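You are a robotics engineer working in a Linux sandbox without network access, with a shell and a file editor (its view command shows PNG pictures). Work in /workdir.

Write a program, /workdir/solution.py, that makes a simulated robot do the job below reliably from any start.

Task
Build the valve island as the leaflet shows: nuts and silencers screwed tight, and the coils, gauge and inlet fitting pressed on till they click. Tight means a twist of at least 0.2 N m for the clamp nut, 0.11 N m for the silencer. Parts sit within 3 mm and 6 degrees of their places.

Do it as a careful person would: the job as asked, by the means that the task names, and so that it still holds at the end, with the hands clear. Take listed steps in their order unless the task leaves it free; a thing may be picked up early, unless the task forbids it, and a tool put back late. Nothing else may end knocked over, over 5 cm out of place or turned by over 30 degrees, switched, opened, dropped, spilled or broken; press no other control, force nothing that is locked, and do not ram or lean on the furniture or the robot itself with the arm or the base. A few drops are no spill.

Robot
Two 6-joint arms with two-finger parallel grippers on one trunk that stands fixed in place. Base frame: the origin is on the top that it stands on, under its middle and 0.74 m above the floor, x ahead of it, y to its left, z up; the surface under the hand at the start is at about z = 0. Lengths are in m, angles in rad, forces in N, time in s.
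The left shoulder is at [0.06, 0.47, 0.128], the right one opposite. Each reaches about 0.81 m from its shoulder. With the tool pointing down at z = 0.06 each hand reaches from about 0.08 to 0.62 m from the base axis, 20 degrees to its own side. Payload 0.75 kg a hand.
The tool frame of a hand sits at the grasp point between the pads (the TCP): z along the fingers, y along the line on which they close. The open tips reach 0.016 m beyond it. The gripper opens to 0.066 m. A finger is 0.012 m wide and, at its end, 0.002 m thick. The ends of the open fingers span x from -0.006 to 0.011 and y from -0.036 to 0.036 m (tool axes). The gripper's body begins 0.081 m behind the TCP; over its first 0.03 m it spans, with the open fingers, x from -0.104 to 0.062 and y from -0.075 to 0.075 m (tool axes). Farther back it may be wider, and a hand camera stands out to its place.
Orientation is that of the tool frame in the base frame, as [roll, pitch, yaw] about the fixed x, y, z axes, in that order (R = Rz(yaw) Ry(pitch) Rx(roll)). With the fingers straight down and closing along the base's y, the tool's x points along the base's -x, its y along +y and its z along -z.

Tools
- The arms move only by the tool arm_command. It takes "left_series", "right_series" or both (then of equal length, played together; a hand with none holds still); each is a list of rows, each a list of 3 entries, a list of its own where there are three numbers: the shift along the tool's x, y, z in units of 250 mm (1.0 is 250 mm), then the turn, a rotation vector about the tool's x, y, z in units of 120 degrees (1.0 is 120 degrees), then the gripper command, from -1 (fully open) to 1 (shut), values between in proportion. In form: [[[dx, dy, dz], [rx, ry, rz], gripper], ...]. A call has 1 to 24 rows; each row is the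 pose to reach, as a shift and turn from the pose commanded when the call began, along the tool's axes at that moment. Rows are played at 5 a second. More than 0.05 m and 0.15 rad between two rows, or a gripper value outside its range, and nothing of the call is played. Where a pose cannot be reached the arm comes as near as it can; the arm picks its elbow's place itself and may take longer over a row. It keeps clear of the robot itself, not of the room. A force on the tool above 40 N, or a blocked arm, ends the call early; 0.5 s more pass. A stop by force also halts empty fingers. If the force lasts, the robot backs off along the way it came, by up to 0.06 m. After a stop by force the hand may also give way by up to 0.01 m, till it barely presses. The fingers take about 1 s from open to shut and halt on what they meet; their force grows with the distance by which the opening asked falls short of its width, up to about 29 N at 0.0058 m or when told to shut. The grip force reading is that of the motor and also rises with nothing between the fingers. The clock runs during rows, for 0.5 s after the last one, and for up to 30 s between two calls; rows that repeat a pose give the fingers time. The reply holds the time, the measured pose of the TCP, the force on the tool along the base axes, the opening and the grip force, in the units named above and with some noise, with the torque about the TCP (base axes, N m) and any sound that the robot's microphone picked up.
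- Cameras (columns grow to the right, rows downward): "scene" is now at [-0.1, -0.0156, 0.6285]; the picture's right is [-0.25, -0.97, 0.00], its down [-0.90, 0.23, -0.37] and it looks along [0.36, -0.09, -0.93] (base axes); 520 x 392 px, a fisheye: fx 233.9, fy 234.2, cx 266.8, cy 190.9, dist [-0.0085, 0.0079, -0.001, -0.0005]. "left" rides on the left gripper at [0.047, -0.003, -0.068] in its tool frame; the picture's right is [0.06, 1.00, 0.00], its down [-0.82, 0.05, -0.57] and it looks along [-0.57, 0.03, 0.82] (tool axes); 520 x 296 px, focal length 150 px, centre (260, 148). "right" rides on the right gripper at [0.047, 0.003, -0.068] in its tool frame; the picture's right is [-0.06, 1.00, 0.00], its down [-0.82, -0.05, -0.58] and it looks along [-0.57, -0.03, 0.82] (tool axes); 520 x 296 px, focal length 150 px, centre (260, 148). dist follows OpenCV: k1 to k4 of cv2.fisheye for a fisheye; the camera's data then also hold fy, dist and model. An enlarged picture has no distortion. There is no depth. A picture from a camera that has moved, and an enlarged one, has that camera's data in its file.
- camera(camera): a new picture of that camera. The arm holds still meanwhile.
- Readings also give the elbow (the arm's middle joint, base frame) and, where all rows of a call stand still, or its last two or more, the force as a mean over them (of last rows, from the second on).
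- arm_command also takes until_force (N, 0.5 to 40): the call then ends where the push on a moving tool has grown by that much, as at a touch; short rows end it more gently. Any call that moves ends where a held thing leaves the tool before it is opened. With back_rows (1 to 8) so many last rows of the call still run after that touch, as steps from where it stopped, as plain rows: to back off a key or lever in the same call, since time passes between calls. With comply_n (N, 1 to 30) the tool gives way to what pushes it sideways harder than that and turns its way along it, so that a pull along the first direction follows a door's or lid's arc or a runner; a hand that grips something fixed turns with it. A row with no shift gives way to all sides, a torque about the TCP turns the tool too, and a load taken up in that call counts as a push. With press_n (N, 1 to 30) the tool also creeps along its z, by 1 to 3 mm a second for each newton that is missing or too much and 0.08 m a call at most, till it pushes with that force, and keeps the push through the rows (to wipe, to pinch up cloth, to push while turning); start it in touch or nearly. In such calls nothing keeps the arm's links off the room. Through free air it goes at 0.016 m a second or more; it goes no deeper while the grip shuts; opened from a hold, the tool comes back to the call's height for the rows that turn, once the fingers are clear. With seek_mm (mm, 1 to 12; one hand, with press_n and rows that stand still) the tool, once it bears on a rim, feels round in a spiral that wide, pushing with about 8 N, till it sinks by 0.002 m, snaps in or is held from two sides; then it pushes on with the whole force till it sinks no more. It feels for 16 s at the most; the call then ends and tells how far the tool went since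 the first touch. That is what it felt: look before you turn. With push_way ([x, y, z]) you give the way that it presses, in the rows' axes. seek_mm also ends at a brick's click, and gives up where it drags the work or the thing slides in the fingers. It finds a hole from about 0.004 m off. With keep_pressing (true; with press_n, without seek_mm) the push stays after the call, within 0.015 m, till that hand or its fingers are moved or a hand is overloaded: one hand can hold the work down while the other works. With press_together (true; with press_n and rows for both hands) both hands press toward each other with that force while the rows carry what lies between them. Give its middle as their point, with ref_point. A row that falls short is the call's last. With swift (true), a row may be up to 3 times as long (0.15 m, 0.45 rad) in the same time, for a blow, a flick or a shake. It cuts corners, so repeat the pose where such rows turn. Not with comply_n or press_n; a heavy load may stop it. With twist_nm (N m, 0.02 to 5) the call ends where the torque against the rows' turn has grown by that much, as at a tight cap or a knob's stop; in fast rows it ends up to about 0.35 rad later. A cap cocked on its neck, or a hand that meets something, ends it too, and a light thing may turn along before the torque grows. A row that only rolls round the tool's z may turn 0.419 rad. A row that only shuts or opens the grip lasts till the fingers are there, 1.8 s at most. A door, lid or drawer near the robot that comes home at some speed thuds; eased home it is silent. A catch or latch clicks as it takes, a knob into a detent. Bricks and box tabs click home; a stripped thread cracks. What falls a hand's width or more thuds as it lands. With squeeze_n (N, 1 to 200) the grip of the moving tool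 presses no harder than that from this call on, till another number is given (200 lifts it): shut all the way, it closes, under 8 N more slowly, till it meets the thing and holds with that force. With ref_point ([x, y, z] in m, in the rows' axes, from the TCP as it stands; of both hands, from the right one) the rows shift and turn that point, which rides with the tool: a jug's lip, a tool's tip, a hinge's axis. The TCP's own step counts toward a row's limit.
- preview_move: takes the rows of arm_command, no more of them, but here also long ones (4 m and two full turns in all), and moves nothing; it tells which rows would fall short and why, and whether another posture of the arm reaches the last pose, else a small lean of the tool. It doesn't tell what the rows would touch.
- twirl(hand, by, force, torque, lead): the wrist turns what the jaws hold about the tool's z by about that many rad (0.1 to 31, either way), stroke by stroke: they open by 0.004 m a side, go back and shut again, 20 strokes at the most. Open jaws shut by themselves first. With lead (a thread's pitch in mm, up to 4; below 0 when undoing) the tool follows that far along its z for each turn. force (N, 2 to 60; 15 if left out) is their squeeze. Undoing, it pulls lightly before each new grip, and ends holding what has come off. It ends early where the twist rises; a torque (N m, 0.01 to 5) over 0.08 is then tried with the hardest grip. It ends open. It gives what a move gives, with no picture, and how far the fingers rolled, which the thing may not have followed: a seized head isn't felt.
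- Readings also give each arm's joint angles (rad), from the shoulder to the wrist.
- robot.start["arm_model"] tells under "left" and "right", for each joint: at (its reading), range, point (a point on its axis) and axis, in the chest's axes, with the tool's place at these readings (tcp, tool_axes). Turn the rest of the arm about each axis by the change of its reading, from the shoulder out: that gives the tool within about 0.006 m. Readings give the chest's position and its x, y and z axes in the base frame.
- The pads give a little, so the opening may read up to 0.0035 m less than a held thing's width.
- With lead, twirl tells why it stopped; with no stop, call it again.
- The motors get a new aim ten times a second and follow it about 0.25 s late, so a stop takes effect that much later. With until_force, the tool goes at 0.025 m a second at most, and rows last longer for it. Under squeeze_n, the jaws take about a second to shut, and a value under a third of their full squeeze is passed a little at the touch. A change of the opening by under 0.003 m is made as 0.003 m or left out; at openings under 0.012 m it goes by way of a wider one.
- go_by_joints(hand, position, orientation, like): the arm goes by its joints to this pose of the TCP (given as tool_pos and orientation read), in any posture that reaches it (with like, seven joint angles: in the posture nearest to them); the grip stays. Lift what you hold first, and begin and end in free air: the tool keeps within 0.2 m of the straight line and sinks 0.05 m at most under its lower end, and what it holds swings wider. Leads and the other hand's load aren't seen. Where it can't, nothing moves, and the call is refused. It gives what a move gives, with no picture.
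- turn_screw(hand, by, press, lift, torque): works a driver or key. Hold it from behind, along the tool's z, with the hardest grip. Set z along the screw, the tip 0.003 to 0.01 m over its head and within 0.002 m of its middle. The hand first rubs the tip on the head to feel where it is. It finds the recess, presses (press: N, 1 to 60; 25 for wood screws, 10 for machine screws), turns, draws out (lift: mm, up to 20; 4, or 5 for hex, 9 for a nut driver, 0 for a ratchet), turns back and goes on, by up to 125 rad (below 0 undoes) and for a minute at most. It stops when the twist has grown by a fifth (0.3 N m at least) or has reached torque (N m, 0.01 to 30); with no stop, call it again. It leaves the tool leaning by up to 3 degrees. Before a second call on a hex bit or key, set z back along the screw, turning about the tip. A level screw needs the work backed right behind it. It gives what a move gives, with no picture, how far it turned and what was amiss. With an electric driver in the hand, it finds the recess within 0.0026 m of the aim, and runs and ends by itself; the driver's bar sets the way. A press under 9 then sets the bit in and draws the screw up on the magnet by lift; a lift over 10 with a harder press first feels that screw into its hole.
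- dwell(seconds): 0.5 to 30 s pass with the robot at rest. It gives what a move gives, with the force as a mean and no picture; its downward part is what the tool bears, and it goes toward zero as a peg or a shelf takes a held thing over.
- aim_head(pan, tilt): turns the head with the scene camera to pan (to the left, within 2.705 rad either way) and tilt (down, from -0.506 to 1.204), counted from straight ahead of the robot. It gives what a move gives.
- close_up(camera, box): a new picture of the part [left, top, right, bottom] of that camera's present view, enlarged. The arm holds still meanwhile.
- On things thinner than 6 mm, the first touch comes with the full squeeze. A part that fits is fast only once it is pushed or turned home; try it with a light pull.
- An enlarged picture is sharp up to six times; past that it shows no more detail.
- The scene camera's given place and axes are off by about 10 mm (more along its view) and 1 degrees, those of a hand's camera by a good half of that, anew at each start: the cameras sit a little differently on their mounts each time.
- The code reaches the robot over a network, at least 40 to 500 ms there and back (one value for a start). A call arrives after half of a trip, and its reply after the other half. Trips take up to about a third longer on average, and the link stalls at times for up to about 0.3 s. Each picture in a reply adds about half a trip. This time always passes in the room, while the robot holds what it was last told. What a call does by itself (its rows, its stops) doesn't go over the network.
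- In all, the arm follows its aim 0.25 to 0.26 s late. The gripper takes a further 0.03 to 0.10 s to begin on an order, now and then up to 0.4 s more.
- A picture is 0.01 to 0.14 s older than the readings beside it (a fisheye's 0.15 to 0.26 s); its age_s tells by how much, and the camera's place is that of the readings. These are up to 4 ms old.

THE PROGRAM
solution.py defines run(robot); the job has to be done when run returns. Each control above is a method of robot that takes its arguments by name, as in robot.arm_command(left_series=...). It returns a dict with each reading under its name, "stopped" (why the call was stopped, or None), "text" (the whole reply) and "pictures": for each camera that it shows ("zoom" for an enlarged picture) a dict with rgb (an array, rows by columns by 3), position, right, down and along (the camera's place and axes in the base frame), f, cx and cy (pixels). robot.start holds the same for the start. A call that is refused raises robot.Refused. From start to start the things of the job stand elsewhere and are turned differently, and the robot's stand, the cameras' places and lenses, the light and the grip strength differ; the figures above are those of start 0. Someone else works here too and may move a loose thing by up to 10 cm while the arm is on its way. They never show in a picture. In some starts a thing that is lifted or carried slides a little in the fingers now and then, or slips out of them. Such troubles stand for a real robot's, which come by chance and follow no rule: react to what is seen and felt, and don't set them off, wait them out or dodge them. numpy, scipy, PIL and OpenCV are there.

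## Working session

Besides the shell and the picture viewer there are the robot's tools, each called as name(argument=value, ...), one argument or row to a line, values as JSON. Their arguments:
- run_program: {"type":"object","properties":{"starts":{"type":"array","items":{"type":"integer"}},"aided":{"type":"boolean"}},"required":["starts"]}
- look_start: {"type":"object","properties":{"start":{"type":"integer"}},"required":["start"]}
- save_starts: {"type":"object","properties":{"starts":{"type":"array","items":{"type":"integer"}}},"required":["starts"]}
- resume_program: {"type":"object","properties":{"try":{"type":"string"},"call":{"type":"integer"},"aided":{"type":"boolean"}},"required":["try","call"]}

Start 0 reads:
clock: 0.0
left_tool_pos: [0.3467, 0.0643, 0.25]
left_orientation: [3.128, -0.009, 3.136]
left_ft_force: [-0.9, 1.7, 0.3]
left_wrist_torque: [0.02, 0.0, -0.02]
left_opening: 0.066
left_gripper_force: 0.0
left_joint angles: [0.956, 0.613, 0.0, 0.581, 0.0, 1.963, 0.949]
left_elbow: [0.1879, 0.2891, 0.339]
right_tool_pos: [0.3062, -0.1751, 0.2756]
right_orientation: [-3.131, -0.012, -3.136]
right_ft_force: [0.3, 0.4, 0.0]
right_wrist_torque: [0.02, 0.0, -0.04]
right_opening: 0.066
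right_gripper_force: 0.0
right_joint angles: [0.874, 0.11, 0.0, 1.274, 0.003, 1.773, 0.869]
right_elbow: [0.119, -0.3989, 0.4198]
chest position: [-0.0, -0.0001, 0.1281]
chest axes: [[1.0, 0.0, 0.0], [0.0, 1.0, 0.0], [0.0, 0.0, 1.0]]
head pan, tilt: [-0.255, 1.194]
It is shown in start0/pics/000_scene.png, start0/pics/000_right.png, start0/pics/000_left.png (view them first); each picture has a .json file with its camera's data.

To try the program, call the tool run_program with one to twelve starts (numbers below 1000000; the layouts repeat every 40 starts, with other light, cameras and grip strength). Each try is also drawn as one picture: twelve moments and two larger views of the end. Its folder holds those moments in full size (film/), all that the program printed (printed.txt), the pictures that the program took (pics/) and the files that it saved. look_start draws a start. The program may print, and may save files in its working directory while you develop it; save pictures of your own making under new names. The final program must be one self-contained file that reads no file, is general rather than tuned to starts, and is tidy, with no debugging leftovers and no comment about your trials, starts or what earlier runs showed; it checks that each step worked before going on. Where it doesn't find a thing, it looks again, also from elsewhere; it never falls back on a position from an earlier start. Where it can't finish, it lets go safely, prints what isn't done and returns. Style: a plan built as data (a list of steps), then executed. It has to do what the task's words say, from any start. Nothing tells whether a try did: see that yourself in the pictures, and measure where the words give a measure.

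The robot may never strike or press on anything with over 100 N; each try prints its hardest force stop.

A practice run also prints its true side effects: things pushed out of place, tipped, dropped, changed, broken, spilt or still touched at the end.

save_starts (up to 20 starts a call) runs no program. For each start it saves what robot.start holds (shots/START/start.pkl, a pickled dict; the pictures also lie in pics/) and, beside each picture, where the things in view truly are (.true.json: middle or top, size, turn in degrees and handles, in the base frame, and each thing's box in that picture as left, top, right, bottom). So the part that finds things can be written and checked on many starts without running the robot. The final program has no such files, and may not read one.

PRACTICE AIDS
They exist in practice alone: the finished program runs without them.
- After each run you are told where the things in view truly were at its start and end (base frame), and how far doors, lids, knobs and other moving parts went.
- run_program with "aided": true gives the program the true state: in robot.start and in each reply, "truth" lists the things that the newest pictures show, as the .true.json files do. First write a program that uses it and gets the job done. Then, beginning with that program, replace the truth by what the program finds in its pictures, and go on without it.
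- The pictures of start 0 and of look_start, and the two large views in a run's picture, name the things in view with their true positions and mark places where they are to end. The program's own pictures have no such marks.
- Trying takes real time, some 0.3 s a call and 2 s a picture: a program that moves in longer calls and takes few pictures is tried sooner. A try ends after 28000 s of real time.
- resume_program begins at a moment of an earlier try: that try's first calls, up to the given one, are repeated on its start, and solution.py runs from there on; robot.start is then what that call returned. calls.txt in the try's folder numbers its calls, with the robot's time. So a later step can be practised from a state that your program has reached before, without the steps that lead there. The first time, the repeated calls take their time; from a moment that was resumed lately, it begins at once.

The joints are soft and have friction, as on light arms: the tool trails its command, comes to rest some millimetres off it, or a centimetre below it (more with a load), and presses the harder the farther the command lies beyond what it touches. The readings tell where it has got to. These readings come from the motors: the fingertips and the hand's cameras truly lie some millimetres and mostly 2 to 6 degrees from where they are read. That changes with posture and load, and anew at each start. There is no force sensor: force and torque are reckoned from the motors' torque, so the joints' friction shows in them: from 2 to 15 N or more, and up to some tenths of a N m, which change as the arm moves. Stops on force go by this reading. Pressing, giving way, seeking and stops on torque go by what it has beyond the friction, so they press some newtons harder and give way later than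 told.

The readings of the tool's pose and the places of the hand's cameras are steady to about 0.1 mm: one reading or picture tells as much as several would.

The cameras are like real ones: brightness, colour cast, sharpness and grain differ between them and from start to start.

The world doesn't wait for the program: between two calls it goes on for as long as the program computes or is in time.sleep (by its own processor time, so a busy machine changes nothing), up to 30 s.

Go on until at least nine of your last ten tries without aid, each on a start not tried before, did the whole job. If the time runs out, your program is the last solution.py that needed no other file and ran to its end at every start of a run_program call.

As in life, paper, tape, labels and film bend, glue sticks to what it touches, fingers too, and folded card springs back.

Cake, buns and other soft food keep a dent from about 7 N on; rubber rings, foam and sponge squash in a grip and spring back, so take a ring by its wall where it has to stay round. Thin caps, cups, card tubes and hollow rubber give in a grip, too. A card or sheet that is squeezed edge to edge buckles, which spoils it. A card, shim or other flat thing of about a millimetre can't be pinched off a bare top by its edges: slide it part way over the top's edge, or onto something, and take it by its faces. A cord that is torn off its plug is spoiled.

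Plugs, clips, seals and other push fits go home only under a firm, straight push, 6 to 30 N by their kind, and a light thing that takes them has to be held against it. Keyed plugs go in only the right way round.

```bash
cd /workdir; ls -laR . | head -50; nproc; free -g; python3 -c "import numpy, scipy, cv2, PIL; print(numpy.__version__, scipy.__version__, cv2.__version__, PIL.__version__)"; pip list 2>/dev/null
```

```text
.:
total 16
drwxr-xr-x  4 agent agent 4096 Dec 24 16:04 .
drwxr-xr-x 22 root  root  4096 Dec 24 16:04 ..
drwxr-xr-x  2 agent agent 4096 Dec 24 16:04 pics
drwxr-xr-x  3 agent agent 4096 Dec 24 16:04 start0

./pics:
total 8
drwxr-xr-x 2 agent agent 4096 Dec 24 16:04 .
drwxr-xr-x 4 agent agent 4096 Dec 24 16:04 ..

./start0:
total 12
drwxr-xr-x 3 agent agent 4096 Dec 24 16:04 .
drwxr-xr-x 4 agent agent 4096 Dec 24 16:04 ..
drwxr-xr-x 2 agent agent 4096 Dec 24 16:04 pics

./start0/pics:
total 736
drwxr-xr-x 2 agent agent   4096 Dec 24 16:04 .
drwxr-xr-x 3 agent agent   4096 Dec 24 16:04 ..
-rw-r--r-- 1 agent agent    192 Jan  1  1970 000_left.json
-rw-r--r-- 1 agent agent 236192 Jan  1  1970 000_left.png
-rw-r--r-- 1 agent agent    200 Jan  1  1970 000_right.json
-rw-r--r-- 1 agent agent 211211 Jan  1  1970 000_right.png
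-rw-r--r-- 1 agent agent    275 Jan  1  1970 000_scene.json
-rw-r--r-- 1 agent agent 279673 Jan  1  1970 000_scene.png
2
               total        used        free      shared  buff/cache   available
Mem:               3           0           3           0           0           3
Swap:              0           0           0
2.3.5 1.16.1 4.12.0 12.3.0
```

View /workdir/start0/pics/000_scene.png

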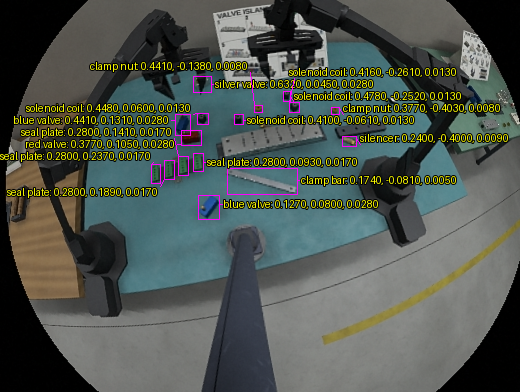

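View /workdir/start0/pics/000_right.png

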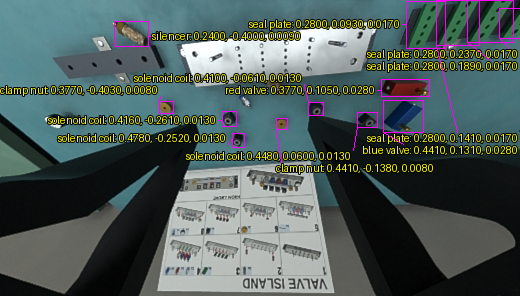

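View /workdir/start0/pics/000_left.png

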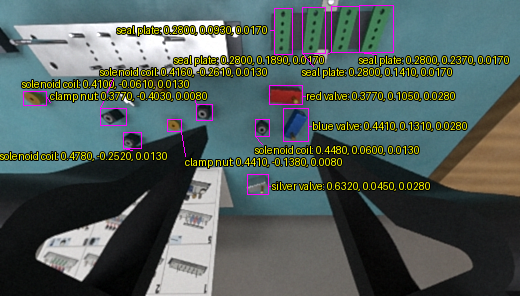

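save_starts(
  starts=[0,1,2,3,4,5,6,7,8,9,10,11,12,13,14,15,16,17,18,19],
)

```text
shots/0: start.pkl, pics/000_scene.true.json, pics/000_right.true.json, pics/000_left.true.json
shots/1: start.pkl, pics/000_scene.true.json, pics/000_right.true.json, pics/000_left.true.json
shots/2: start.pkl, pics/000_scene.true.json, pics/000_right.true.json, pics/000_left.true.json
shots/3: start.pkl, pics/000_scene.true.json, pics/000_right.true.json, pics/000_left.true.json
shots/4: start.pkl, pics/000_scene.true.json, pics/000_right.true.json, pics/000_left.true.json
shots/5: start.pkl, pics/000_scene.true.json, pics/000_right.true.json, pics/000_left.true.json
shots/6: start.pkl, pics/000_scene.true.json, pics/000_right.true.json, pics/000_left.true.json
shots/7: start.pkl, pics/000_scene.true.json, pics/000_right.true.json, pics/000_left.true.json
shots/8: start.pkl, pics/000_scene.true.json, pics/000_right.true.json, pics/000_left.true.json
shots/9: start.pkl, pics/000_scene.true.json, pics/000_right.true.json, pics/000_left.true.json
shots/10: start.pkl, pics/000_scene.true.json, pics/000_right.true.json, pics/000_left.true.json
shots/11: start.pkl, pics/000_scene.true.json, pics/000_right.true.json, pics/000_left.true.json
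shots/12: start.pkl, pics/000_scene.true.json, pics/000_right.true.json, pics/000_left.true.json
shots/13: start.pkl, pics/000_scene.true.json, pics/000_right.true.json, pics/000_left.true.json
shots/14: start.pkl, pics/000_scene.true.json, pics/000_right.true.json, pics/000_left.true.json
shots/15: start.pkl, pics/000_scene.true.json, pics/000_right.true.json, pics/000_left.true.json
shots/16: start.pkl, pics/000_scene.true.json, pics/000_right.true.json, pics/000_left.true.json
shots/17: start.pkl, pics/000_scene.true.json, pics/000_right.true.json, pics/000_left.true.json
shots/18: start.pkl, pics/000_scene.true.json, pics/000_right.true.json, pics/000_left.true.json
shots/19: start.pkl, pics/000_scene.true.json, pics/000_right.true.json, pics/000_left.true.json
```

```bash
cd /workdir; cat start0/pics/*.json; echo; ls -R shots | head -30; cat shots/0/pics/*scene*.true.json
```

```text
{"position": [0.3, 0.0604, 0.319], "right": [-0.0529, 0.9985, 0.0138], "down": [0.8214, 0.0356, 0.5693], "along": [0.568, 0.0415, -0.822], "f": 150.1, "cx": 260.0, "cy": 148.0, "age_s": 0.054}{"position": [0.2587, -0.1718, 0.3442], "right": [0.0555, 0.9985, -0.0102], "down": [0.8228, -0.0399, 0.567], "along": [0.5657, -0.0398, -0.8237], "f": 150.1, "cx": 260.0, "cy": 148.0, "age_s": 0.047}{"position": [-0.1, -0.0156, 0.6285], "right": [-0.2515, -0.9679, 0.0], "down": [-0.8997, 0.2338, -0.3686], "along": [0.3568, -0.0927, -0.9296], "f": 233.9, "cx": 266.8, "cy": 190.9, "fy": 234.2, "dist": [-0.0085, 0.0079, -0.001, -0.0005], "model": "fisheye", "age_s": 0.226}
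shots:
0
1
10
11
12
13
14
15
16
17
18
19
2
3
4
5
6
7
8
9

shots/0:
pics
start.pkl

shots/0/pics:
000_left.json
000_left.png
000_left.true.json
{"time_s": 0.0, "things": [{"name": "clamp bar", "centre": [0.174, -0.081, 0.005], "size": [0.208, 0.018, 0.01], "yaw": 59.0, "tilt": 0, "foot_top_z": [0.0, 0.01], "box": [227, 168, 297, 194]}, {"name": "seal plate", "centre": [0.28, 0.237, 0.017], "size": [0.024, 0.056, 0.006], "yaw": -90.0, "tilt": 0, "foot_top_z": [0.014, 0.02], "box": [151, 164, 160, 183]}, {"name": "blue valve", "centre": [0.127, 0.08, 0.028], "size": [0.024, 0.058, 0.055], "yaw": 42.0, "tilt": 0, "foot_top_z": [0.0, 0.055], "box": [198, 195, 219, 219]}, {"name": "seal plate", "centre": [0.28, 0.189, 0.017], "size": [0.024, 0.056, 0.006], "yaw": -90.0, "tilt": 0, "foot_top_z": [0.014, 0.02], "box": [164, 160, 174, 179]}, {"name": "red valve", "centre": [0.377, 0.105, 0.028], "size": [0.024, 0.058, 0.055], "yaw": -5.0, "tilt": 0, "foot_top_z": [0.0, 0.055], "box": [181, 130, 201, 145]}, {"name": "seal plate", "centre": [0.28, 0.141, 0.017], "size": [0.024, 0.056, 0.006], "yaw": -90.0, "tilt": 0, "foot_top_z": [0.014, 0.02], "box": [178, 156, 188, 175]}, {"name": "blue valve", "centre": [0.441, 0.131, 0.028], "size": [0.024, 0.058, 0.055], "yaw": -114.0, "tilt": 0, "foot_top_z": [0.0, 0.055], "box": [175, 114, 190, 135]}, {"name": "seal plate", "centre": [0.28, 0.093, 0.017], "size": [0.024, 0.056, 0.006], "yaw": -90.0, "tilt": 0, "foot_top_z": [0.014, 0.02], "box": [193, 153, 203, 171]}, {"name": "silver valve", "centre": [0.632, 0.045, 0.028], "size": [0.024, 0.058, 0.055], "yaw": 22.0, "tilt": 0, "foot_top_z": [0.0, 0.055], "box": [193, 76, 211, 92]}, {"name": "solenoid coil", "centre": [0.448, 0.06, 0.013], "size": [0.023, 0.023, 0.026], "yaw": 142.0, "tilt":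 0, "foot_top_z": [0.0, 0.026], "box": [197, 113, 208, 124]}, {"name": "solenoid coil", "centre": [0.478, -0.252, 0.013], "size": [0.023, 0.023, 0.026], "yaw": -117.0, "tilt": 0, "foot_top_z": [0.0, 0.026], "box": [283, 91, 290, 101]}, {"name": "solenoid coil", "centre": [0.41, -0.061, 0.013], "size": [0.023, 0.023, 0.026], "yaw": 171.0, "tilt": 0, "foot_top_z": [0.0, 0.026], "box": [234, 114, 243, 124]}, {"name": "solenoid coil", "centre": [0.416, -0.261, 0.013], "size": [0.023, 0.023, 0.026], "yaw": -71.0, "tilt": 0, "foot_top_z": [0.0, 0.026], "box": [289, 102, 299, 112]}, {"name": "clamp nut", "centre": [0.441, -0.138, 0.008], "size": [0.026, 0.026, 0.015], "yaw": 73.0, "tilt": 0, "foot_top_z": [0.0, 0.015], "box": [254, 105, 262, 112]}, {"name": "clamp nut", "centre": [0.377, -0.403, 0.008], "size": [0.026, 0.026, 0.015], "yaw": 107.0, "tilt": 0, "foot_top_z": [0.0, 0.015], "box": [331, 107, 339, 114]}, {"name": "silencer", "centre": [0.24, -0.4, 0.009], "size": [0.022, 0.019, 0.047], "yaw": 142.0, "tilt": 91, "foot_top_z": [-0.001, 0.019], "box": [342, 136, 356, 146]}]}
```

```bash
cd /workdir; python3 -c "
import pickle
d=pickle.load(open('shots/0/start.pkl','rb'))
for k,v in d.items():
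    if k=='pictures':
        for c,p in v.items(): print(c,{a:(b if a!='rgb' else b.shape) for a,b in p.items()})
    else: print(k,':',v)
"
python3 -c "
import json,glob
from collections import Counter
for s in range(20):
    T={}
    for f in glob.glob(f'/workdir/shots/{s}/pics/*.true.json'):
        d=json.load(open(f))
        for t in d['things']:
            T[(t['name'],tuple(t['centre']))]=t
        if set(d)-{'time_s','things'}: print(set(d))
    print(s, dict(Counter(k[0] for k in T)))
"
```

```text
stopped : None
text : clock: 0.0
left_tool_pos: [0.3467, 0.0643, 0.25]
left_orientation: [3.128, -0.009, 3.136]
left_ft_force: [-0.9, 1.7, 0.3]
left_wrist_torque: [0.02, 0.0, -0.02]
left_opening: 0.066
left_gripper_force: 0.0
left_joint angles: [0.956, 0.613, 0.0, 0.581, 0.0, 1.963, 0.949]
left_elbow: [0.1879, 0.2891, 0.339]
right_tool_pos: [0.3062, -0.1751, 0.2756]
right_orientation: [-3.131, -0.012, -3.136]
right_ft_force: [0.3, 0.4, 0.0]
right_wrist_torque: [0.02, 0.0, -0.04]
right_opening: 0.066
right_gripper_force: 0.0
right_joint angles: [0.874, 0.11, 0.0, 1.274, 0.003, 1.773, 0.869]
right_elbow: [0.119, -0.3989, 0.4198]
chest position: [-0.0, -0.0001, 0.1281]
chest axes: [[1.0, 0.0, 0.0], [0.0, 1.0, 0.0], [0.0, 0.0, 1.0]]
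head pan, tilt: [-0.255, 1.194]
clock : 0.0
left_tool_pos : [0.3467, 0.0643, 0.25]
left_orientation : [3.128, -0.009, 3.136]
left_ft_force : [-0.9, 1.7, 0.3]
left_wrist_torque : [0.02, 0.0, -0.02]
left_opening : 0.066
left_gripper_force : 0.0
left_joint angles : [0.956, 0.613, 0.0, 0.581, 0.0, 1.963, 0.949]
left_elbow : [0.1879, 0.2891, 0.339]
right_tool_pos : [0.3062, -0.1751, 0.2756]
right_orientation : [-3.131, -0.012, -3.136]
right_ft_force : [0.3, 0.4, 0.0]
right_wrist_torque : [0.02, 0.0, -0.04]
right_opening : 0.066
right_gripper_force : 0.0
right_joint angles : [0.874, 0.11, 0.0, 1.274, 0.003, 1.773, 0.869]
right_elbow : [0.119, -0.3989, 0.4198]
chest position : [-0.0, -0.0001, 0.1281]
chest axes : [[1.0, 0.0, 0.0], [0.0, 1.0, 0.0], [0.0, 0.0, 1.0]]
head pan, tilt : [-0.255, 1.194]
scene {'position': array([-0.1   , -0.0156,  0.6285]), 'right': array([-0.2515, -0.9679,  0.    ]), 'down': array([-0.8997,  0.2338, -0.3686]), 'along': array([ 0.3568, -0.0927, -0.9296]), 'f': 233.9, 'cx': 266.8, 'cy': 190.9, 'fy': 234.2, 'dist': array([-0.0085,  0.0079, -0.001 , -0.0005]), 'model': 'fisheye', 'age_s': 0.226, 'rgb': (392, 520, 3)}
right {'position': array([ 0.2587, -0.1718,  0.3442]), 'right': array([ 0.0555,  0.9985, -0.0102]), 'down': array([ 0.8228, -0.0399,  0.567 ]), 'along': array([ 0.5657, -0.0398, -0.8237]), 'f': 150.1, 'cx': 260.0, 'cy': 148.0, 'age_s': 0.047, 'rgb': (296, 520, 3)}
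left {'position': array([0.3   , 0.0604, 0.319 ]), 'right': array([-0.0529,  0.9985,  0.0138]), 'down': array([0.8214, 0.0356, 0.5693]), 'along': array([ 0.568 ,  0.0415, -0.822 ]), 'f': 150.1, 'cx': 260.0, 'cy': 148.0, 'age_s': 0.054, 'rgb': (296, 520, 3)}
arm_model : {'left': {'at': [0.95574, 0.61279, 0.0, 0.58119, 0.00017, 1.96384, 0.94911], 'range': [[-3.05433, 3.05433], [-1.81514, 1.22173], [0.0, 0.0], [0.03491, 3.10669], [-3.05433, 3.05433], [-1.8326, 2.19911], [-3.05433, 3.05433]], 'point': [[0.06, 0.47, -0.048], [0.06, 0.47, 0.0], [0.06, 0.47, 0.0], [0.1877, 0.2893, 0.2112], [0.295, 0.1374, 0.2848], [0.3486, 0.0615, 0.3216], [0.3476, 0.0629, 0.2169]], 'axis': [[0.0, 0.0, -1.0], [0.8167, 0.577, 0.0], [0.0, 0.0, 0.0], [0.8167, 0.577, 0.0], [-0.5366, 0.7594, -0.3679], [0.8168, 0.577, -0.0002], [0.0096, -0.0132, 0.9999]], 'slides': [False, False, False, False, False, False, False], 'tcp': [0.3468, 0.0641, 0.1219], 'tool_axes': [[-0.9999, 0.0058, 0.0088], [0.0059, 0.9999, 0.0131], [-0.0088, 0.0132, -0.9999]]}, 'right': {'at': [0.87389, 0.11013, 0.0, 1.27409, 0.00314, 1.77291, 0.86865], 'range': [[-3.05433, 3.05433], [-1.81514, 1.22173], [0.0, 0.0], [0.03491, 3.10669], [-3.05433, 3.05433], [-1.8326, 2.19911], [-3.05433, 3.05433]], 'point': [[0.06, -0.47, -0.048], [0.06, -0.47, 0.0], [0.06, -0.47, 0.0], [0.1192, -0.3993, 0.2917], [0.2453, -0.2486, 0.3288], [0.3083, -0.1732, 0.3473], [0.3071, -0.1743, 0.2426]], 'axis': [[0.0, 0.0, 1.0], [-0.7669, 0.6418, 0.0], [0.0, 0.0, 0.0], [-0.7669, 0.6418, 0.0], [0.6306, 0.7536, 0.1855], [-0.7673, 0.6413, 0.0031], [-0.0123, -0.0099, -0.9999]], 'slides': [False, False, False, False, False, False, False], 'tcp': [0.306, -0.1752, 0.1476], 'tool_axes': [[-0.9999, -0.0051, 0.0115], [-0.0052, 0.9999, -0.0098], [-0.0115, -0.0099, -0.9999]]}}
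0 {'clamp bar': 1, 'seal plate': 4, 'blue valve': 2, 'red valve': 1, 'silver valve': 1, 'solenoid coil': 4, 'clamp nut': 2, 'silencer': 1}
1 {'clamp bar': 1, 'seal plate': 4, 'blue valve': 2, 'red valve': 1, 'silver valve': 1, 'solenoid coil': 4, 'clamp nut': 2, 'silencer': 1}
2 {'clamp bar': 1, 'seal plate': 4, 'blue valve': 2, 'red valve': 1, 'silver valve': 1, 'solenoid coil': 4, 'clamp nut': 2, 'silencer': 1}
3 {'clamp bar': 1, 'seal plate': 4, 'blue valve': 2, 'red valve': 1, 'silver valve': 1, 'solenoid coil': 4, 'clamp nut': 2, 'silencer': 1}
4 {'clamp bar': 1, 'seal plate': 4, 'blue valve': 2, 'red valve': 1, 'silver valve': 1, 'solenoid coil': 4, 'clamp nut': 2, 'silencer': 1}
5 {'clamp bar': 1, 'seal plate': 4, 'blue valve': 2, 'red valve': 1, 'silver valve': 1, 'solenoid coil': 4, 'clamp nut': 2, 'silencer': 1}
6 {'clamp bar': 1, 'seal plate': 4, 'blue valve': 2, 'red valve': 1, 'silver valve': 1, 'solenoid coil': 4, 'clamp nut': 2, 'silencer': 1}
7 {'clamp bar': 1, 'seal plate': 4, 'blue valve': 2, 'red valve': 1, 'silver valve': 1, 'solenoid coil': 4, 'clamp nut': 2, 'silencer': 1}
8 {'clamp bar': 1, 'seal plate': 4, 'blue valve': 2, 'red valve': 1, 'silver valve': 1, 'solenoid coil': 4, 'clamp nut': 2, 'silencer': 1}
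9 {'clamp bar': 1, 'seal plate': 4, 'blue valve': 2, 'red valve': 1, 'silver valve': 1, 'solenoid coil': 4, 'clamp nut': 2, 'silencer': 1}
10 {'clamp bar': 1, 'seal plate': 4, 'blue valve': 2, 'red valve': 1, 'silver valve': 1, 'solenoid coil': 4, 'clamp nut': 2, 'silencer': 1}
11 {'clamp bar': 1, 'seal plate': 4, 'blue valve': 2, 'red valve': 1, 'silver valve': 1, 'solenoid coil': 4, 'clamp nut': 2, 'silencer': 1}
12 {'clamp bar': 1, 'seal plate': 4, 'blue valve': 2, 'red valve': 1, 'silver valve': 1, 'solenoid coil': 4, 'clamp nut': 2, 'silencer': 1}
13 {'clamp bar': 1, 'seal plate': 4, 'blue valve': 2, 'red valve': 1, 'silver valve': 1, 'solenoid coil': 4, 'clamp nut': 2, 'silencer': 1}
14 {'clamp bar': 1, 'seal plate': 4, 'blue valve': 2, 'red valve': 1, 'silver valve': 1, 'solenoid coil': 4, 'clamp nut': 2, 'silencer': 1}
15 {'clamp bar': 1, 'seal plate': 4, 'blue valve': 2, 'red valve': 1, 'silver valve': 1, 'solenoid coil': 4, 'clamp nut': 2, 'silencer': 1}
16 {'clamp bar': 1, 'seal plate': 4, 'blue valve': 2, 'red valve': 1, 'silver valve': 1, 'solenoid coil': 4, 'clamp nut': 2, 'silencer': 1}
17 {'clamp bar': 1, 'seal plate': 4, 'blue valve': 2, 'red valve': 1, 'silver valve': 1, 'solenoid coil': 4, 'clamp nut': 2, 'silencer': 1}
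18 {'clamp bar': 1, 'seal plate': 4, 'blue valve': 2, 'red valve': 1, 'silver valve': 1, 'solenoid coil': 4, 'clamp nut': 2, 'silencer': 1}
19 {'clamp bar': 1, 'seal plate': 4, 'blue valve': 2, 'red valve': 1, 'silver valve': 1, 'solenoid coil': 4, 'clamp nut': 2, 'silencer': 1}
```

save_starts(
  starts=[20,21,22,23,24,25,26,27,28,29,30,31,32,33,34,35,36,37,38,39],
)

```text
shots/20: start.pkl, pics/000_scene.true.json, pics/000_right.true.json, pics/000_left.true.json
shots/21: start.pkl, pics/000_scene.true.json, pics/000_right.true.json, pics/000_left.true.json
shots/22: start.pkl, pics/000_scene.true.json, pics/000_right.true.json, pics/000_left.true.json
shots/23: start.pkl, pics/000_scene.true.json, pics/000_right.true.json, pics/000_left.true.json
shots/24: start.pkl, pics/000_scene.true.json, pics/000_right.true.json, pics/000_left.true.json
shots/25: start.pkl, pics/000_scene.true.json, pics/000_right.true.json, pics/000_left.true.json
shots/26: start.pkl, pics/000_scene.true.json, pics/000_right.true.json, pics/000_left.true.json
shots/27: start.pkl, pics/000_scene.true.json, pics/000_right.true.json, pics/000_left.true.json
shots/28: start.pkl, pics/000_scene.true.json, pics/000_right.true.json, pics/000_left.true.json
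shots/29: start.pkl, pics/000_scene.true.json, pics/000_right.true.json, pics/000_left.true.json
shots/30: start.pkl, pics/000_scene.true.json, pics/000_right.true.json, pics/000_left.true.json
shots/31: start.pkl, pics/000_scene.true.json, pics/000_right.true.json, pics/000_left.true.json
shots/32: start.pkl, pics/000_scene.true.json, pics/000_right.true.json, pics/000_left.true.json
shots/33: start.pkl, pics/000_scene.true.json, pics/000_right.true.json, pics/000_left.true.json
shots/34: start.pkl, pics/000_scene.true.json, pics/000_right.true.json, pics/000_left.true.json
shots/35: start.pkl, pics/000_scene.true.json, pics/000_right.true.json, pics/000_left.true.json
shots/36: start.pkl, pics/000_scene.true.json, pics/000_right.true.json, pics/000_left.true.json
shots/37: start.pkl, pics/000_scene.true.json, pics/000_right.true.json, pics/000_left.true.json
shots/38: start.pkl, pics/000_scene.true.json, pics/000_right.true.json, pics/000_left.true.json
shots/39: start.pkl, pics/000_scene.true.json, pics/000_right.true.json, pics/000_left.true.json
```

```bash
cd /workdir; mkdir -p w; python3 -c "
from PIL import Image
for k in range(4):
    W=Image.new('RGB',(520*3,392*2))
    for i in range(6):
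        W.paste(Image.open(f'shots/{k*6+i}/pics/000_scene.png'),((i%3)*520,(i//3)*392))
    W.save(f'w/m{k}.png')
im=Image.open('shots/0/pics/000_right.png').rotate(180).resize((1560,888),Image.LANCZOS); im.save('w/r0.png')
"
```

```text
(no output)
```

View /workdir/w/m0.png

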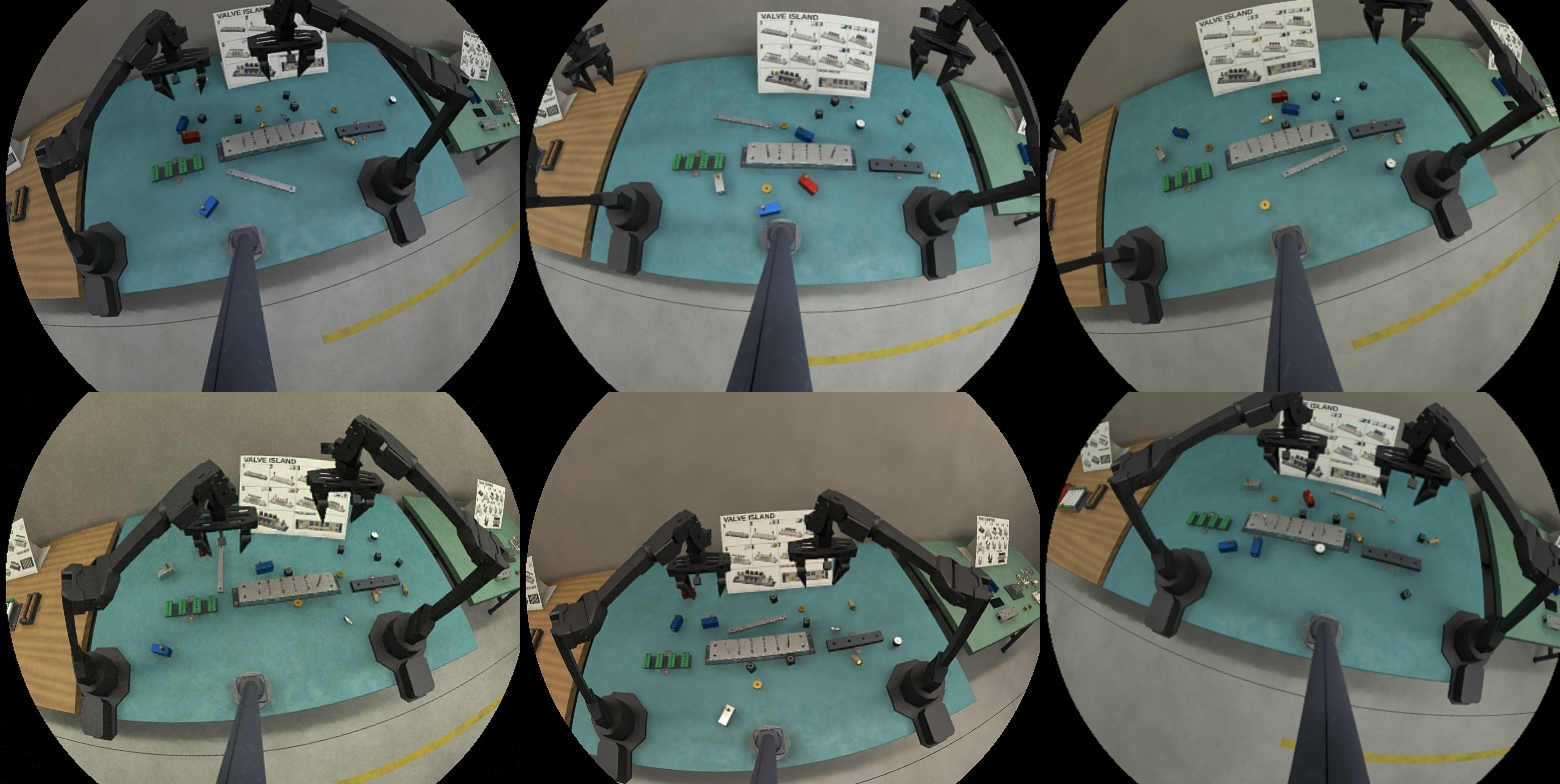

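View /workdir/w/r0.png

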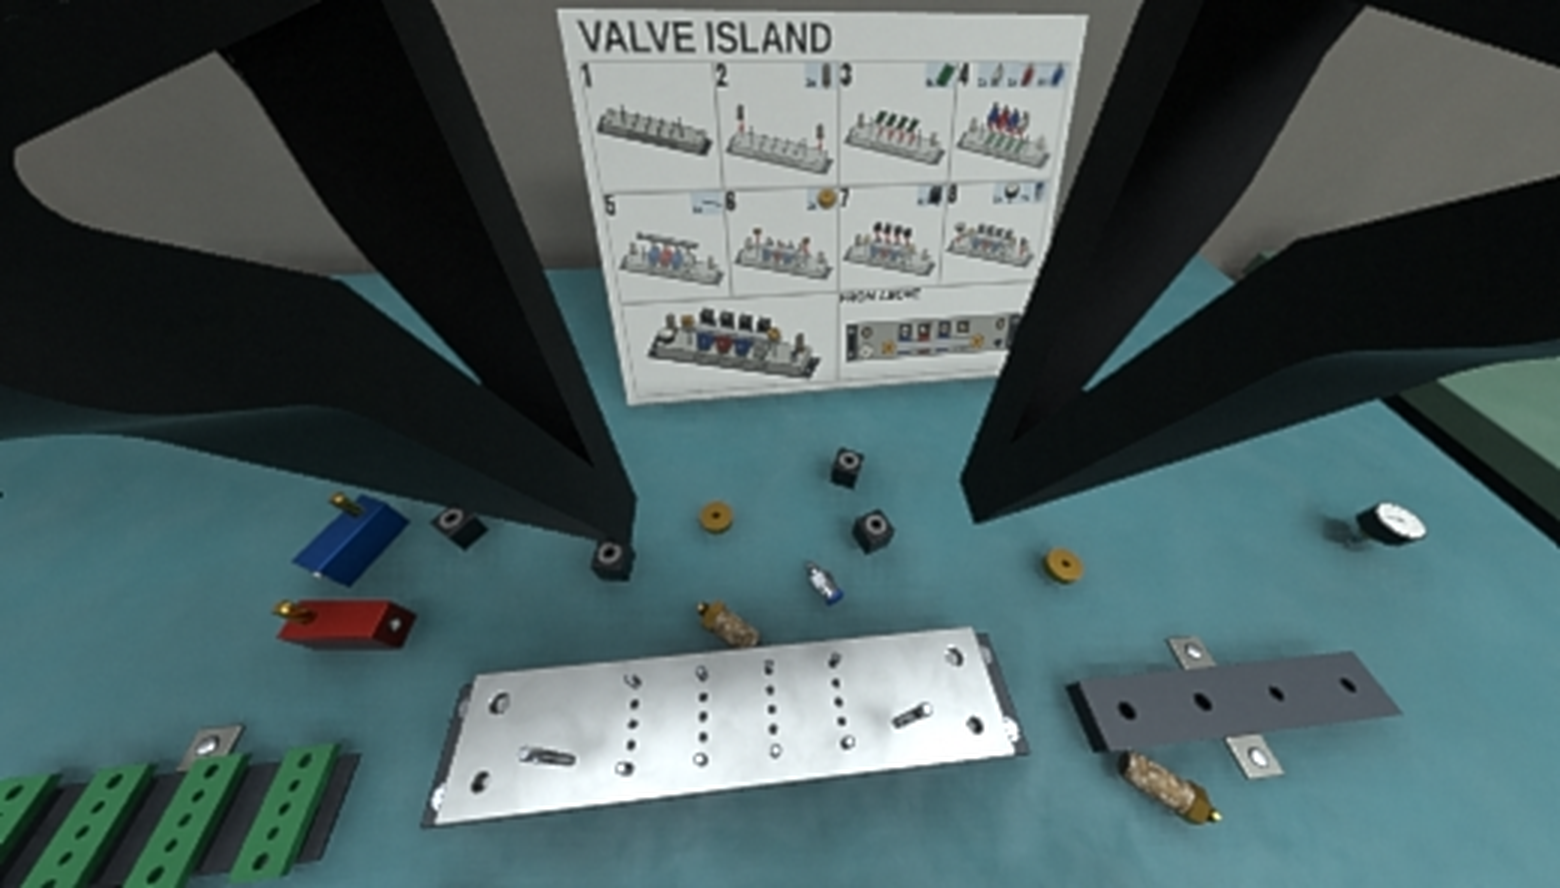

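```bash
cd /workdir; cat > solution.py <<'EOF'
import numpy as np, pickle
from PIL import Image
def run(robot):
    print(robot.start['text'])
    print([k for k in dir(robot) if not k.startswith('_')])
    print(robot.start.get('truth'))
    def cu(cam, box, name):
        r=robot.close_up(camera=cam, box=box)
        p=r['pictures']['zoom']
        print(name, r['text'], {k:v for k,v in p.items() if k!='rgb'}, p['rgb'].shape)
        Image.fromarray(p['rgb']).save(name+'.png')
    cu('scene',[230,5,365,105],'leaf')
    cu('scene',[232,10,300,55],'leaf_a')
    cu('scene',[295,10,363,55],'leaf_b')
    cu('scene',[232,50,300,100],'leaf_c')
    cu('scene',[295,50,363,100],'leaf_d')
    cu('scene',[215,120,345,190],'man')
    cu('scene',[140,130,220,200],'rack')
    cu('scene',[330,90,430,190],'holder')
    r=robot.camera(camera='scene'); print(r['text']); print(r.keys()); print(r.get('truth'))
EOF
```

```text
(no output)
```

run_program(
  starts=[1],
  aided=true,
)

```text
start 1: the program ran to its end; ended at 3 s after 9 calls; force stops 0; side effects: none; picture: runs/003_start1/film.png
truly, at the start (base frame, m): clamp bar middle [0.39, 0.14, 0.005], turned 77.0 degrees; seal plate middle [0.23, 0.337, 0.017], turned -90.0 degrees; blue valve middle [0.325, -0.067, 0.028], turned -30.0 degrees; seal plate middle [0.23, 0.289, 0.017], turned -90.0 degrees; red valve middle [0.154, -0.073, 0.028], turned -45.0 degrees; seal plate middle [0.23, 0.241, 0.017], turned -90.0 degrees; blue valve middle [0.08, 0.034, 0.028], turned 14.0 degrees; seal plate middle [0.23, 0.193, 0.017], turned -90.0 degrees; silver valve middle [0.153, 0.179, 0.028], turned -74.0 degrees; solenoid coil middle [0.418, -0.118, 0.013], turned 100.0 degrees; solenoid coil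 middle [0.302, -0.436, 0.013], turned 135.0 degrees; solenoid coil middle [0.482, -0.181, 0.013], turned 37.0 degrees; solenoid coil middle [0.463, -0.467, 0.013], turned 23.0 degrees; clamp nut middle [0.365, -0.001, 0.008], turned 85.0 degrees; clamp nut middle [0.143, 0.044, 0.008], turned 115.0 degrees; silencer middle [0.204, -0.519, 0.009], turned 178.0 degrees
truly, at the end (base frame, m): clamp bar middle [0.39, 0.14, 0.005], turned 77.0 degrees; seal plate middle [0.23, 0.337, 0.017], turned -90.0 degrees; blue valve middle [0.325, -0.067, 0.028], turned -30.0 degrees; seal plate middle [0.23, 0.289, 0.017], turned -90.0 degrees; red valve middle [0.154, -0.073, 0.028], turned -45.0 degrees; seal plate middle [0.23, 0.241, 0.017], turned -90.0 degrees; blue valve middle [0.08, 0.034, 0.028], turned 14.0 degrees; seal plate middle [0.23, 0.193, 0.017], turned -90.0 degrees; silver valve middle [0.153, 0.179, 0.028], turned -74.0 degrees; solenoid coil middle [0.418, -0.118, 0.013], turned 100.0 degrees; solenoid coil middle [0.302, -0.436, 0.013], turned 135.0 degrees; solenoid coil middle [0.482, -0.181, 0.013], turned 37.0 degrees; solenoid coil middle [0.463, -0.467, 0.013], turned 23.0 degrees; clamp nut middle [0.365, -0.001, 0.008], turned 85.0 degrees; clamp nut middle [0.143, 0.044, 0.008], turned 115.0 degrees; silencer middle [0.204, -0.519, 0.009], turned 178.0 degrees
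down': array([-0.932 , -0.0024, -0.3624]), 'along': array([ 3.624e-01,  9.000e-04, -9.320e-01]), 'f': 813.9, 'cx': -225.6, 'cy': 491.7, 'age_s': 0.168} (520, 520, 3)
taken
dict_keys(['stopped', 'text', 'taken', 'truth', 'pictures'])
[{'name': 'clamp bar', 'centre': [0.39, 0.14, 0.005], 'size': [0.208, 0.018, 0.01], 'yaw': 77.0, 'tilt': 0, 'foot_top_z': [0.0, 0.01]}, {'name': 'seal plate', 'centre': [0.23, 0.337, 0.017], 'size': [0.024, 0.056, 0.006], 'yaw': -90.0, 'tilt': 0, 'foot_top_z': [0.014, 0.02]}, {'name': 'blue valve', 'centre': [0.325, -0.067, 0.028], 'size': [0.024, 0.058, 0.055], 'yaw': -30.0, 'tilt': 0, 'foot_top_z': [0.0, 0.055]}, {'name': 'seal plate', 'centre': [0.23, 0.289, 0.017], 'size': [0.024, 0.056, 0.006], 'yaw': -90.0, 'tilt': 0, 'foot_top_z': [0.014, 0.02]}, {'name': 'red valve', 'centre': [0.154, -0.073, 0.028], 'size': [0.024, 0.058, 0.055], 'yaw': -45.0, 'tilt': 0, 'foot_top_z': [0.0, 0.055]}, {'name': 'seal plate', 'centre': [0.23, 0.241, 0.017], 'size': [0.024, 0.056, 0.006], 'yaw': -90.0, 'tilt': 0, 'foot_top_z': [0.014, 0.02]}, {'name': 'blue valve', 'centre': [0.08, 0.034, 0.028], 'size': [0.024, 0.058, 0.055], 'yaw': 14.0, 'tilt': 0, 'foot_top_z': [0.0, 0.055]}, {'name': 'seal plate', 'centre': [0.23, 0.193, 0.017], 'size': [0.024, 0.056, 0.006], 'yaw': -90.0, 'tilt': 0, 'foot_top_z': [0.014, 0.02]}, {'name': 'silver valve', 'centre': [0.153, 0.179, 0.028], 'size': [0.024, 0.058, 0.055], 'yaw': -74.0, 'tilt': 0, 'foot_top_z': [0.0, 0.055]}, {'name': 'solenoid coil', 'centre': [0.418, -0.118, 0.013], 'size': [0.023, 0.023, 0.026], 'yaw': 100.0, 'tilt': 0, 'foot_top_z': [0.0, 0.026]}, {'name': 'solenoid coil', 'centre': [0.302, -0.436, 0.013], 'size': [0.023, 0.023, 0.026], 'yaw': 135.0, 'tilt': 0, 'foot_top_z': [0.0, 0.026]}, {'name': 'solenoid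 coil', 'centre': [0.482, -0.181, 0.013], 'size': [0.023, 0.023, 0.026], 'yaw': 37.0, 'tilt': 0, 'foot_top_z': [0.0, 0.026]}, {'name': 'solenoid coil', 'centre': [0.463, -0.467, 0.013], 'size': [0.023, 0.023, 0.026], 'yaw': 23.0, 'tilt': 0, 'foot_top_z': [0.0, 0.026]}, {'name': 'clamp nut', 'centre': [0.365, -0.001, 0.008], 'size': [0.026, 0.026, 0.015], 'yaw': 85.0, 'tilt': 0, 'foot_top_z': [0.0, 0.015]}, {'name': 'clamp nut', 'centre': [0.143, 0.044, 0.008], 'size': [0.026, 0.026, 0.015], 'yaw': 115.0, 'tilt': 0, 'foot_top_z': [0.0, 0.015]}, {'name': 'silencer', 'centre': [0.204, -0.519, 0.009], 'size': [0.022, 0.019, 0.047], 'yaw': 178.0, 'tilt': 91, 'foot_top_z': [-0.001, 0.019]}]
```

```bash
cd /workdir; ls -R runs/003_start1; cat runs/003_start1/printed.txt | cut -c1-400 | head -40; cat runs/003_start1/calls.txt
```

```text
runs/003_start1:
calls.txt
film
film.png
holder.png
leaf.png
leaf_a.png
leaf_b.png
leaf_c.png
leaf_d.png
man.png
pics
printed.txt
rack.png
solution.py

runs/003_start1/film:
00_0s.png
01_0s.png
02_0s.png
03_3s.png
04_3s.png
05_3s.png
06_3s.png
07_3s.png
08_3s.png
09_3s.png
10_3s.png
11_3s.png

runs/003_start1/pics:
000_left.json
000_left.png
000_right.json
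000_right.png
000_scene.json
000_scene.png
001_zoom.json
001_zoom.png
002_zoom.json
002_zoom.png
003_zoom.json
003_zoom.png
004_zoom.json
004_zoom.png
005_zoom.json
005_zoom.png
006_zoom.json
006_zoom.png
007_zoom.json
007_zoom.png
008_zoom.json
008_zoom.png
009_scene.json
009_scene.png
clock: 0.0
left_tool_pos: [0.3006, 0.4703, 0.3247]
left_orientation: [-3.139, -0.012, 3.142]
left_ft_force: [1.4, -0.4, -0.8]
left_wrist_torque: [0.02, 0.03, 0.03]
left_opening: 0.066
left_gripper_force: 0.1
left_joint angles: [-0.003, -0.333, 0.0, 1.587, 0.002, 1.901, -0.003]
left_elbow: [0.018, 0.4699, 0.4311]
right_tool_pos: [0.2816, -0.3099, 0.3452]
right_orientation: [-3.133, -0.009, 3.141]
right_ft_force: [-0.2, -0.4, -0.9]
right_wrist_torque: [-0.02, 0.03, 0.03]
right_opening: 0.066
right_gripper_force: 0.0
right_joint angles: [0.627, -0.206, 0.0, 1.398, -0.002, 1.962, 0.625]
right_elbow: [0.0581, -0.4718, 0.4341]
chest position: [-0.0001, 0.0001, 0.1282]
chest axes: [[1.0, 0.0, 0.0], [0.0, 1.0, 0.0], [0.0, 0.0, 1.0]]
head pan, tilt: [0.002, 1.201]
['Refused', 'start']
[{'name': 'clamp bar', 'centre': [0.39, 0.14, 0.005], 'size': [0.208, 0.018, 0.01], 'yaw': 77.0, 'tilt': 0, 'foot_top_z': [0.0, 0.01]}, {'name': 'seal plate', 'centre': [0.23, 0.337, 0.017], 'size': [0.024, 0.056, 0.006], 'yaw': -90.0, 'tilt': 0, 'foot_top_z': [0.014, 0.02]}, {'name': 'blue valve', 'centre': [0.325, -0.067, 0.028], 'size': [0.024, 0.058, 0.055], 'yaw': -30.0, 'tilt': 0, 'foot_top_
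leaf 2.80 times; it has an f, cx and cy of its own {'position': array([-9.870e-02,  2.000e-04,  6.281e-01]), 'right': array([ 0.0026, -1.    ,  0.    ]), 'down': array([-0.932 , -0.0024, -0.3624]), 'along': array([ 3.624e-01,  9.000e-04, -9.320e-01]), 'f': 654.3, 'cx': 134.0, 'cy': 751.1, 'age_s': 0.169} (520, 520, 3)
leaf_a 5.98 times; it has an f, cx and cy of its own {'position': array([-9.870e-02,  2.000e-04,  6.281e-01]), 'right': array([ 0.0026, -1.    ,  0.    ]), 'down': array([-0.932 , -0.0024, -0.3624]), 'along': array([ 3.624e-01,  9.000e-04, -9.320e-01]), 'f': 1398.1, 'cx': 266.1, 'cy': 1410.3, 'age_s': 0.165} (520, 520, 3)
leaf_b 5.19 times; it has an f, cx and cy of its own {'position': array([-9.870e-02,  2.000e-04,  6.281e-01]), 'right': array([ 0.0026, -1.    ,  0.    ]), 'down': array([-0.932 , -0.0024, -0.3624]), 'along': array([ 3.624e-01,  9.000e-04, -9.320e-01]), 'f': 1214.0, 'cx': -166.9, 'cy': 1305.9, 'age_s': 0.176} (520, 520, 3)
leaf_c 6.62 times; it has an f, cx and cy of its own {'position': array([-9.870e-02,  2.000e-04,  6.281e-01]), 'right': array([ 0.0026, -1.    ,  0.    ]), 'down': array([-0.932 , -0.0024, -0.3624]), 'along': array([ 3.624e-01,  9.000e-04, -9.320e-01]), 'f': 1549.3, 'cx': 266.3, 'cy': 1115.1, 'age_s': 0.191} (520, 520, 3)
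leaf_d 5.88 times; it has an f, cx and cy of its own {'position': array([-9.870e-02,  2.000e-04,  6.281e-01]), 'right': array([ 0.0026, -1.    ,  0.    ]), 'down': array([-0.932 , -0.0024, -0.3624]), 'along': array([ 3.624e-01,  9.000e-04, -9.320e-01]), 'f': 1375.4, 'cx': -176.1, 'cy': 1051.8, 'age_s': 0.17} (520, 520, 3)
man 3.75 times; it has an f, cx and cy of its own {'position': array([-9.870e-02,  2.000e-04,  6.281e-01]), 'right': array([ 0.0026, -1.    ,  0.    ]), 'down': array([-0.932 , -0.0024, -0.3624]), 'along': array([ 3.624e-01,  9.000e-04, -9.320e-01]), 'f': 877.6, 'cx': 204.2, 'cy': 404.4, 'age_s': 0.175} (520, 520, 3)
rack 5.33 times; it has an f, cx and cy of its own {'position': array([-9.870e-02,  2.000e-04,  6.281e-01]), 'right': array([ 0.0026, -1.    ,  0.    ]), 'down': array([-0.932 , -0.0024, -0.3624]), 'along': array([ 3.624e-01,  9.000e-04, -9.320e-01]), 'f': 1246.5, 'cx': 773.2, 'cy': 418.2, 'age_s': 0.19} (520, 520, 3)
holder 3.48 times; it has an f, cx and cy of its own {'position': array([-9.870e-02,  2.000e-04,  6.281e-01]), 'right': array([ 0.0026, -1.    ,  0.    ]), 'down': array([-0.932 , -0.0024, -0.3624]), 'along': array([ 3.624e-01,  9.000e-04, -9.320e-01]), 'f': 813.9, 'cx': -225.6, 'cy': 491.7, 'age_s': 0.168} (520, 520, 3)
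taken
dict_keys(['stopped', 'text', 'taken', 'truth', 'pictures'])
[{'name': 'clamp bar', 'centre': [0.39, 0.14, 0.005], 'size': [0.208, 0.018, 0.01], 'yaw': 77.0, 'tilt': 0, 'foot_top_z': [0.0, 0.01]}, {'name': 'seal plate', 'centre': [0.23, 0.337, 0.017], 'size': [0.024, 0.056, 0.006], 'yaw': -90.0, 'tilt': 0, 'foot_top_z': [0.014, 0.02]}, {'name': 'blue valve', 'centre': [0.325, -0.067, 0.028], 'size': [0.024, 0.058, 0.055], 'yaw': -30.0, 'tilt': 0, 'foot_top_
1 0.1 s close_up
2 0.4 s close_up
3 0.8 s close_up
4 1.1 s close_up
5 1.5 s close_up
6 1.9 s close_up
7 2.2 s close_up
8 2.6 s close_up
9 3.0 s camera
```

View /workdir/runs/003_start1/film.png

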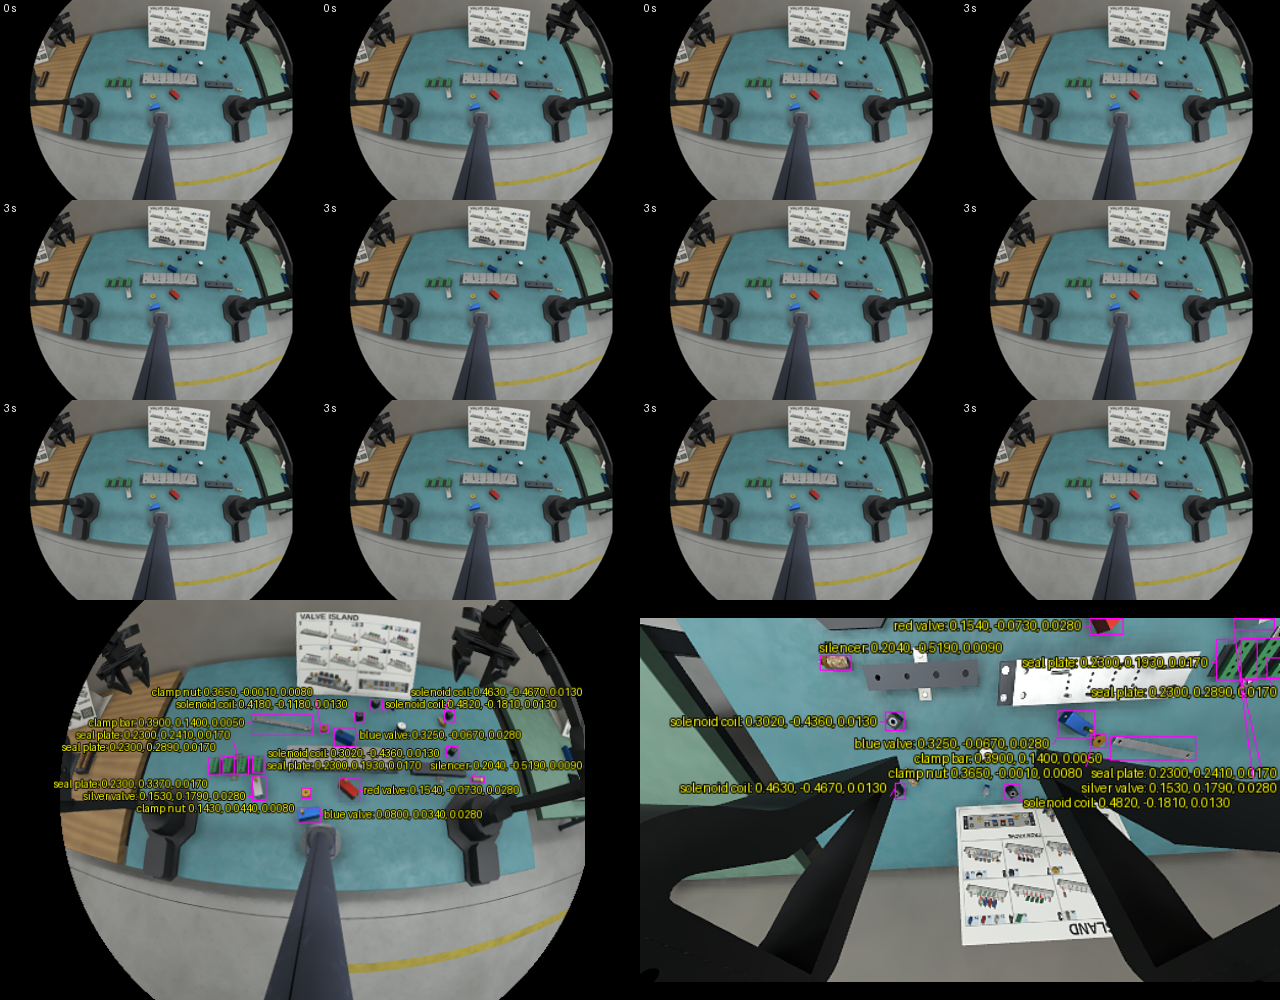

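```bash
cd /workdir; cat > w/mont.py <<'EOF'
import sys
from PIL import Image, ImageDraw
# mont.py out cols scale files...
out=sys.argv[1]; cols=int(sys.argv[2]); sc=float(sys.argv[3]); fs=sys.argv[4:]
ims=[Image.open(f).convert('RGB') for f in fs]
ims=[i.resize((int(i.width*sc),int(i.height*sc)),Image.LANCZOS) for i in ims]
w=max(i.width for i in ims); h=max(i.height for i in ims)
rows=(len(ims)+cols-1)//cols
W=Image.new('RGB',(w*cols,h*rows))
for k,(i,f) in enumerate(zip(ims,fs)):
    ImageDraw.Draw(i).text((2,2),f.split('/')[-1][:-4],fill=(255,255,0))
    W.paste(i,((k%cols)*w,(k//cols)*h))
W.save(out)
EOF
R=runs/003_start1; python3 w/mont.py w/a.png 2 1.4 $R/leaf_{a,b,c,d}.png; python3 w/mont.py w/b.png 3 1 $R/{man,rack,holder}.png
```

```text
(no output)
```

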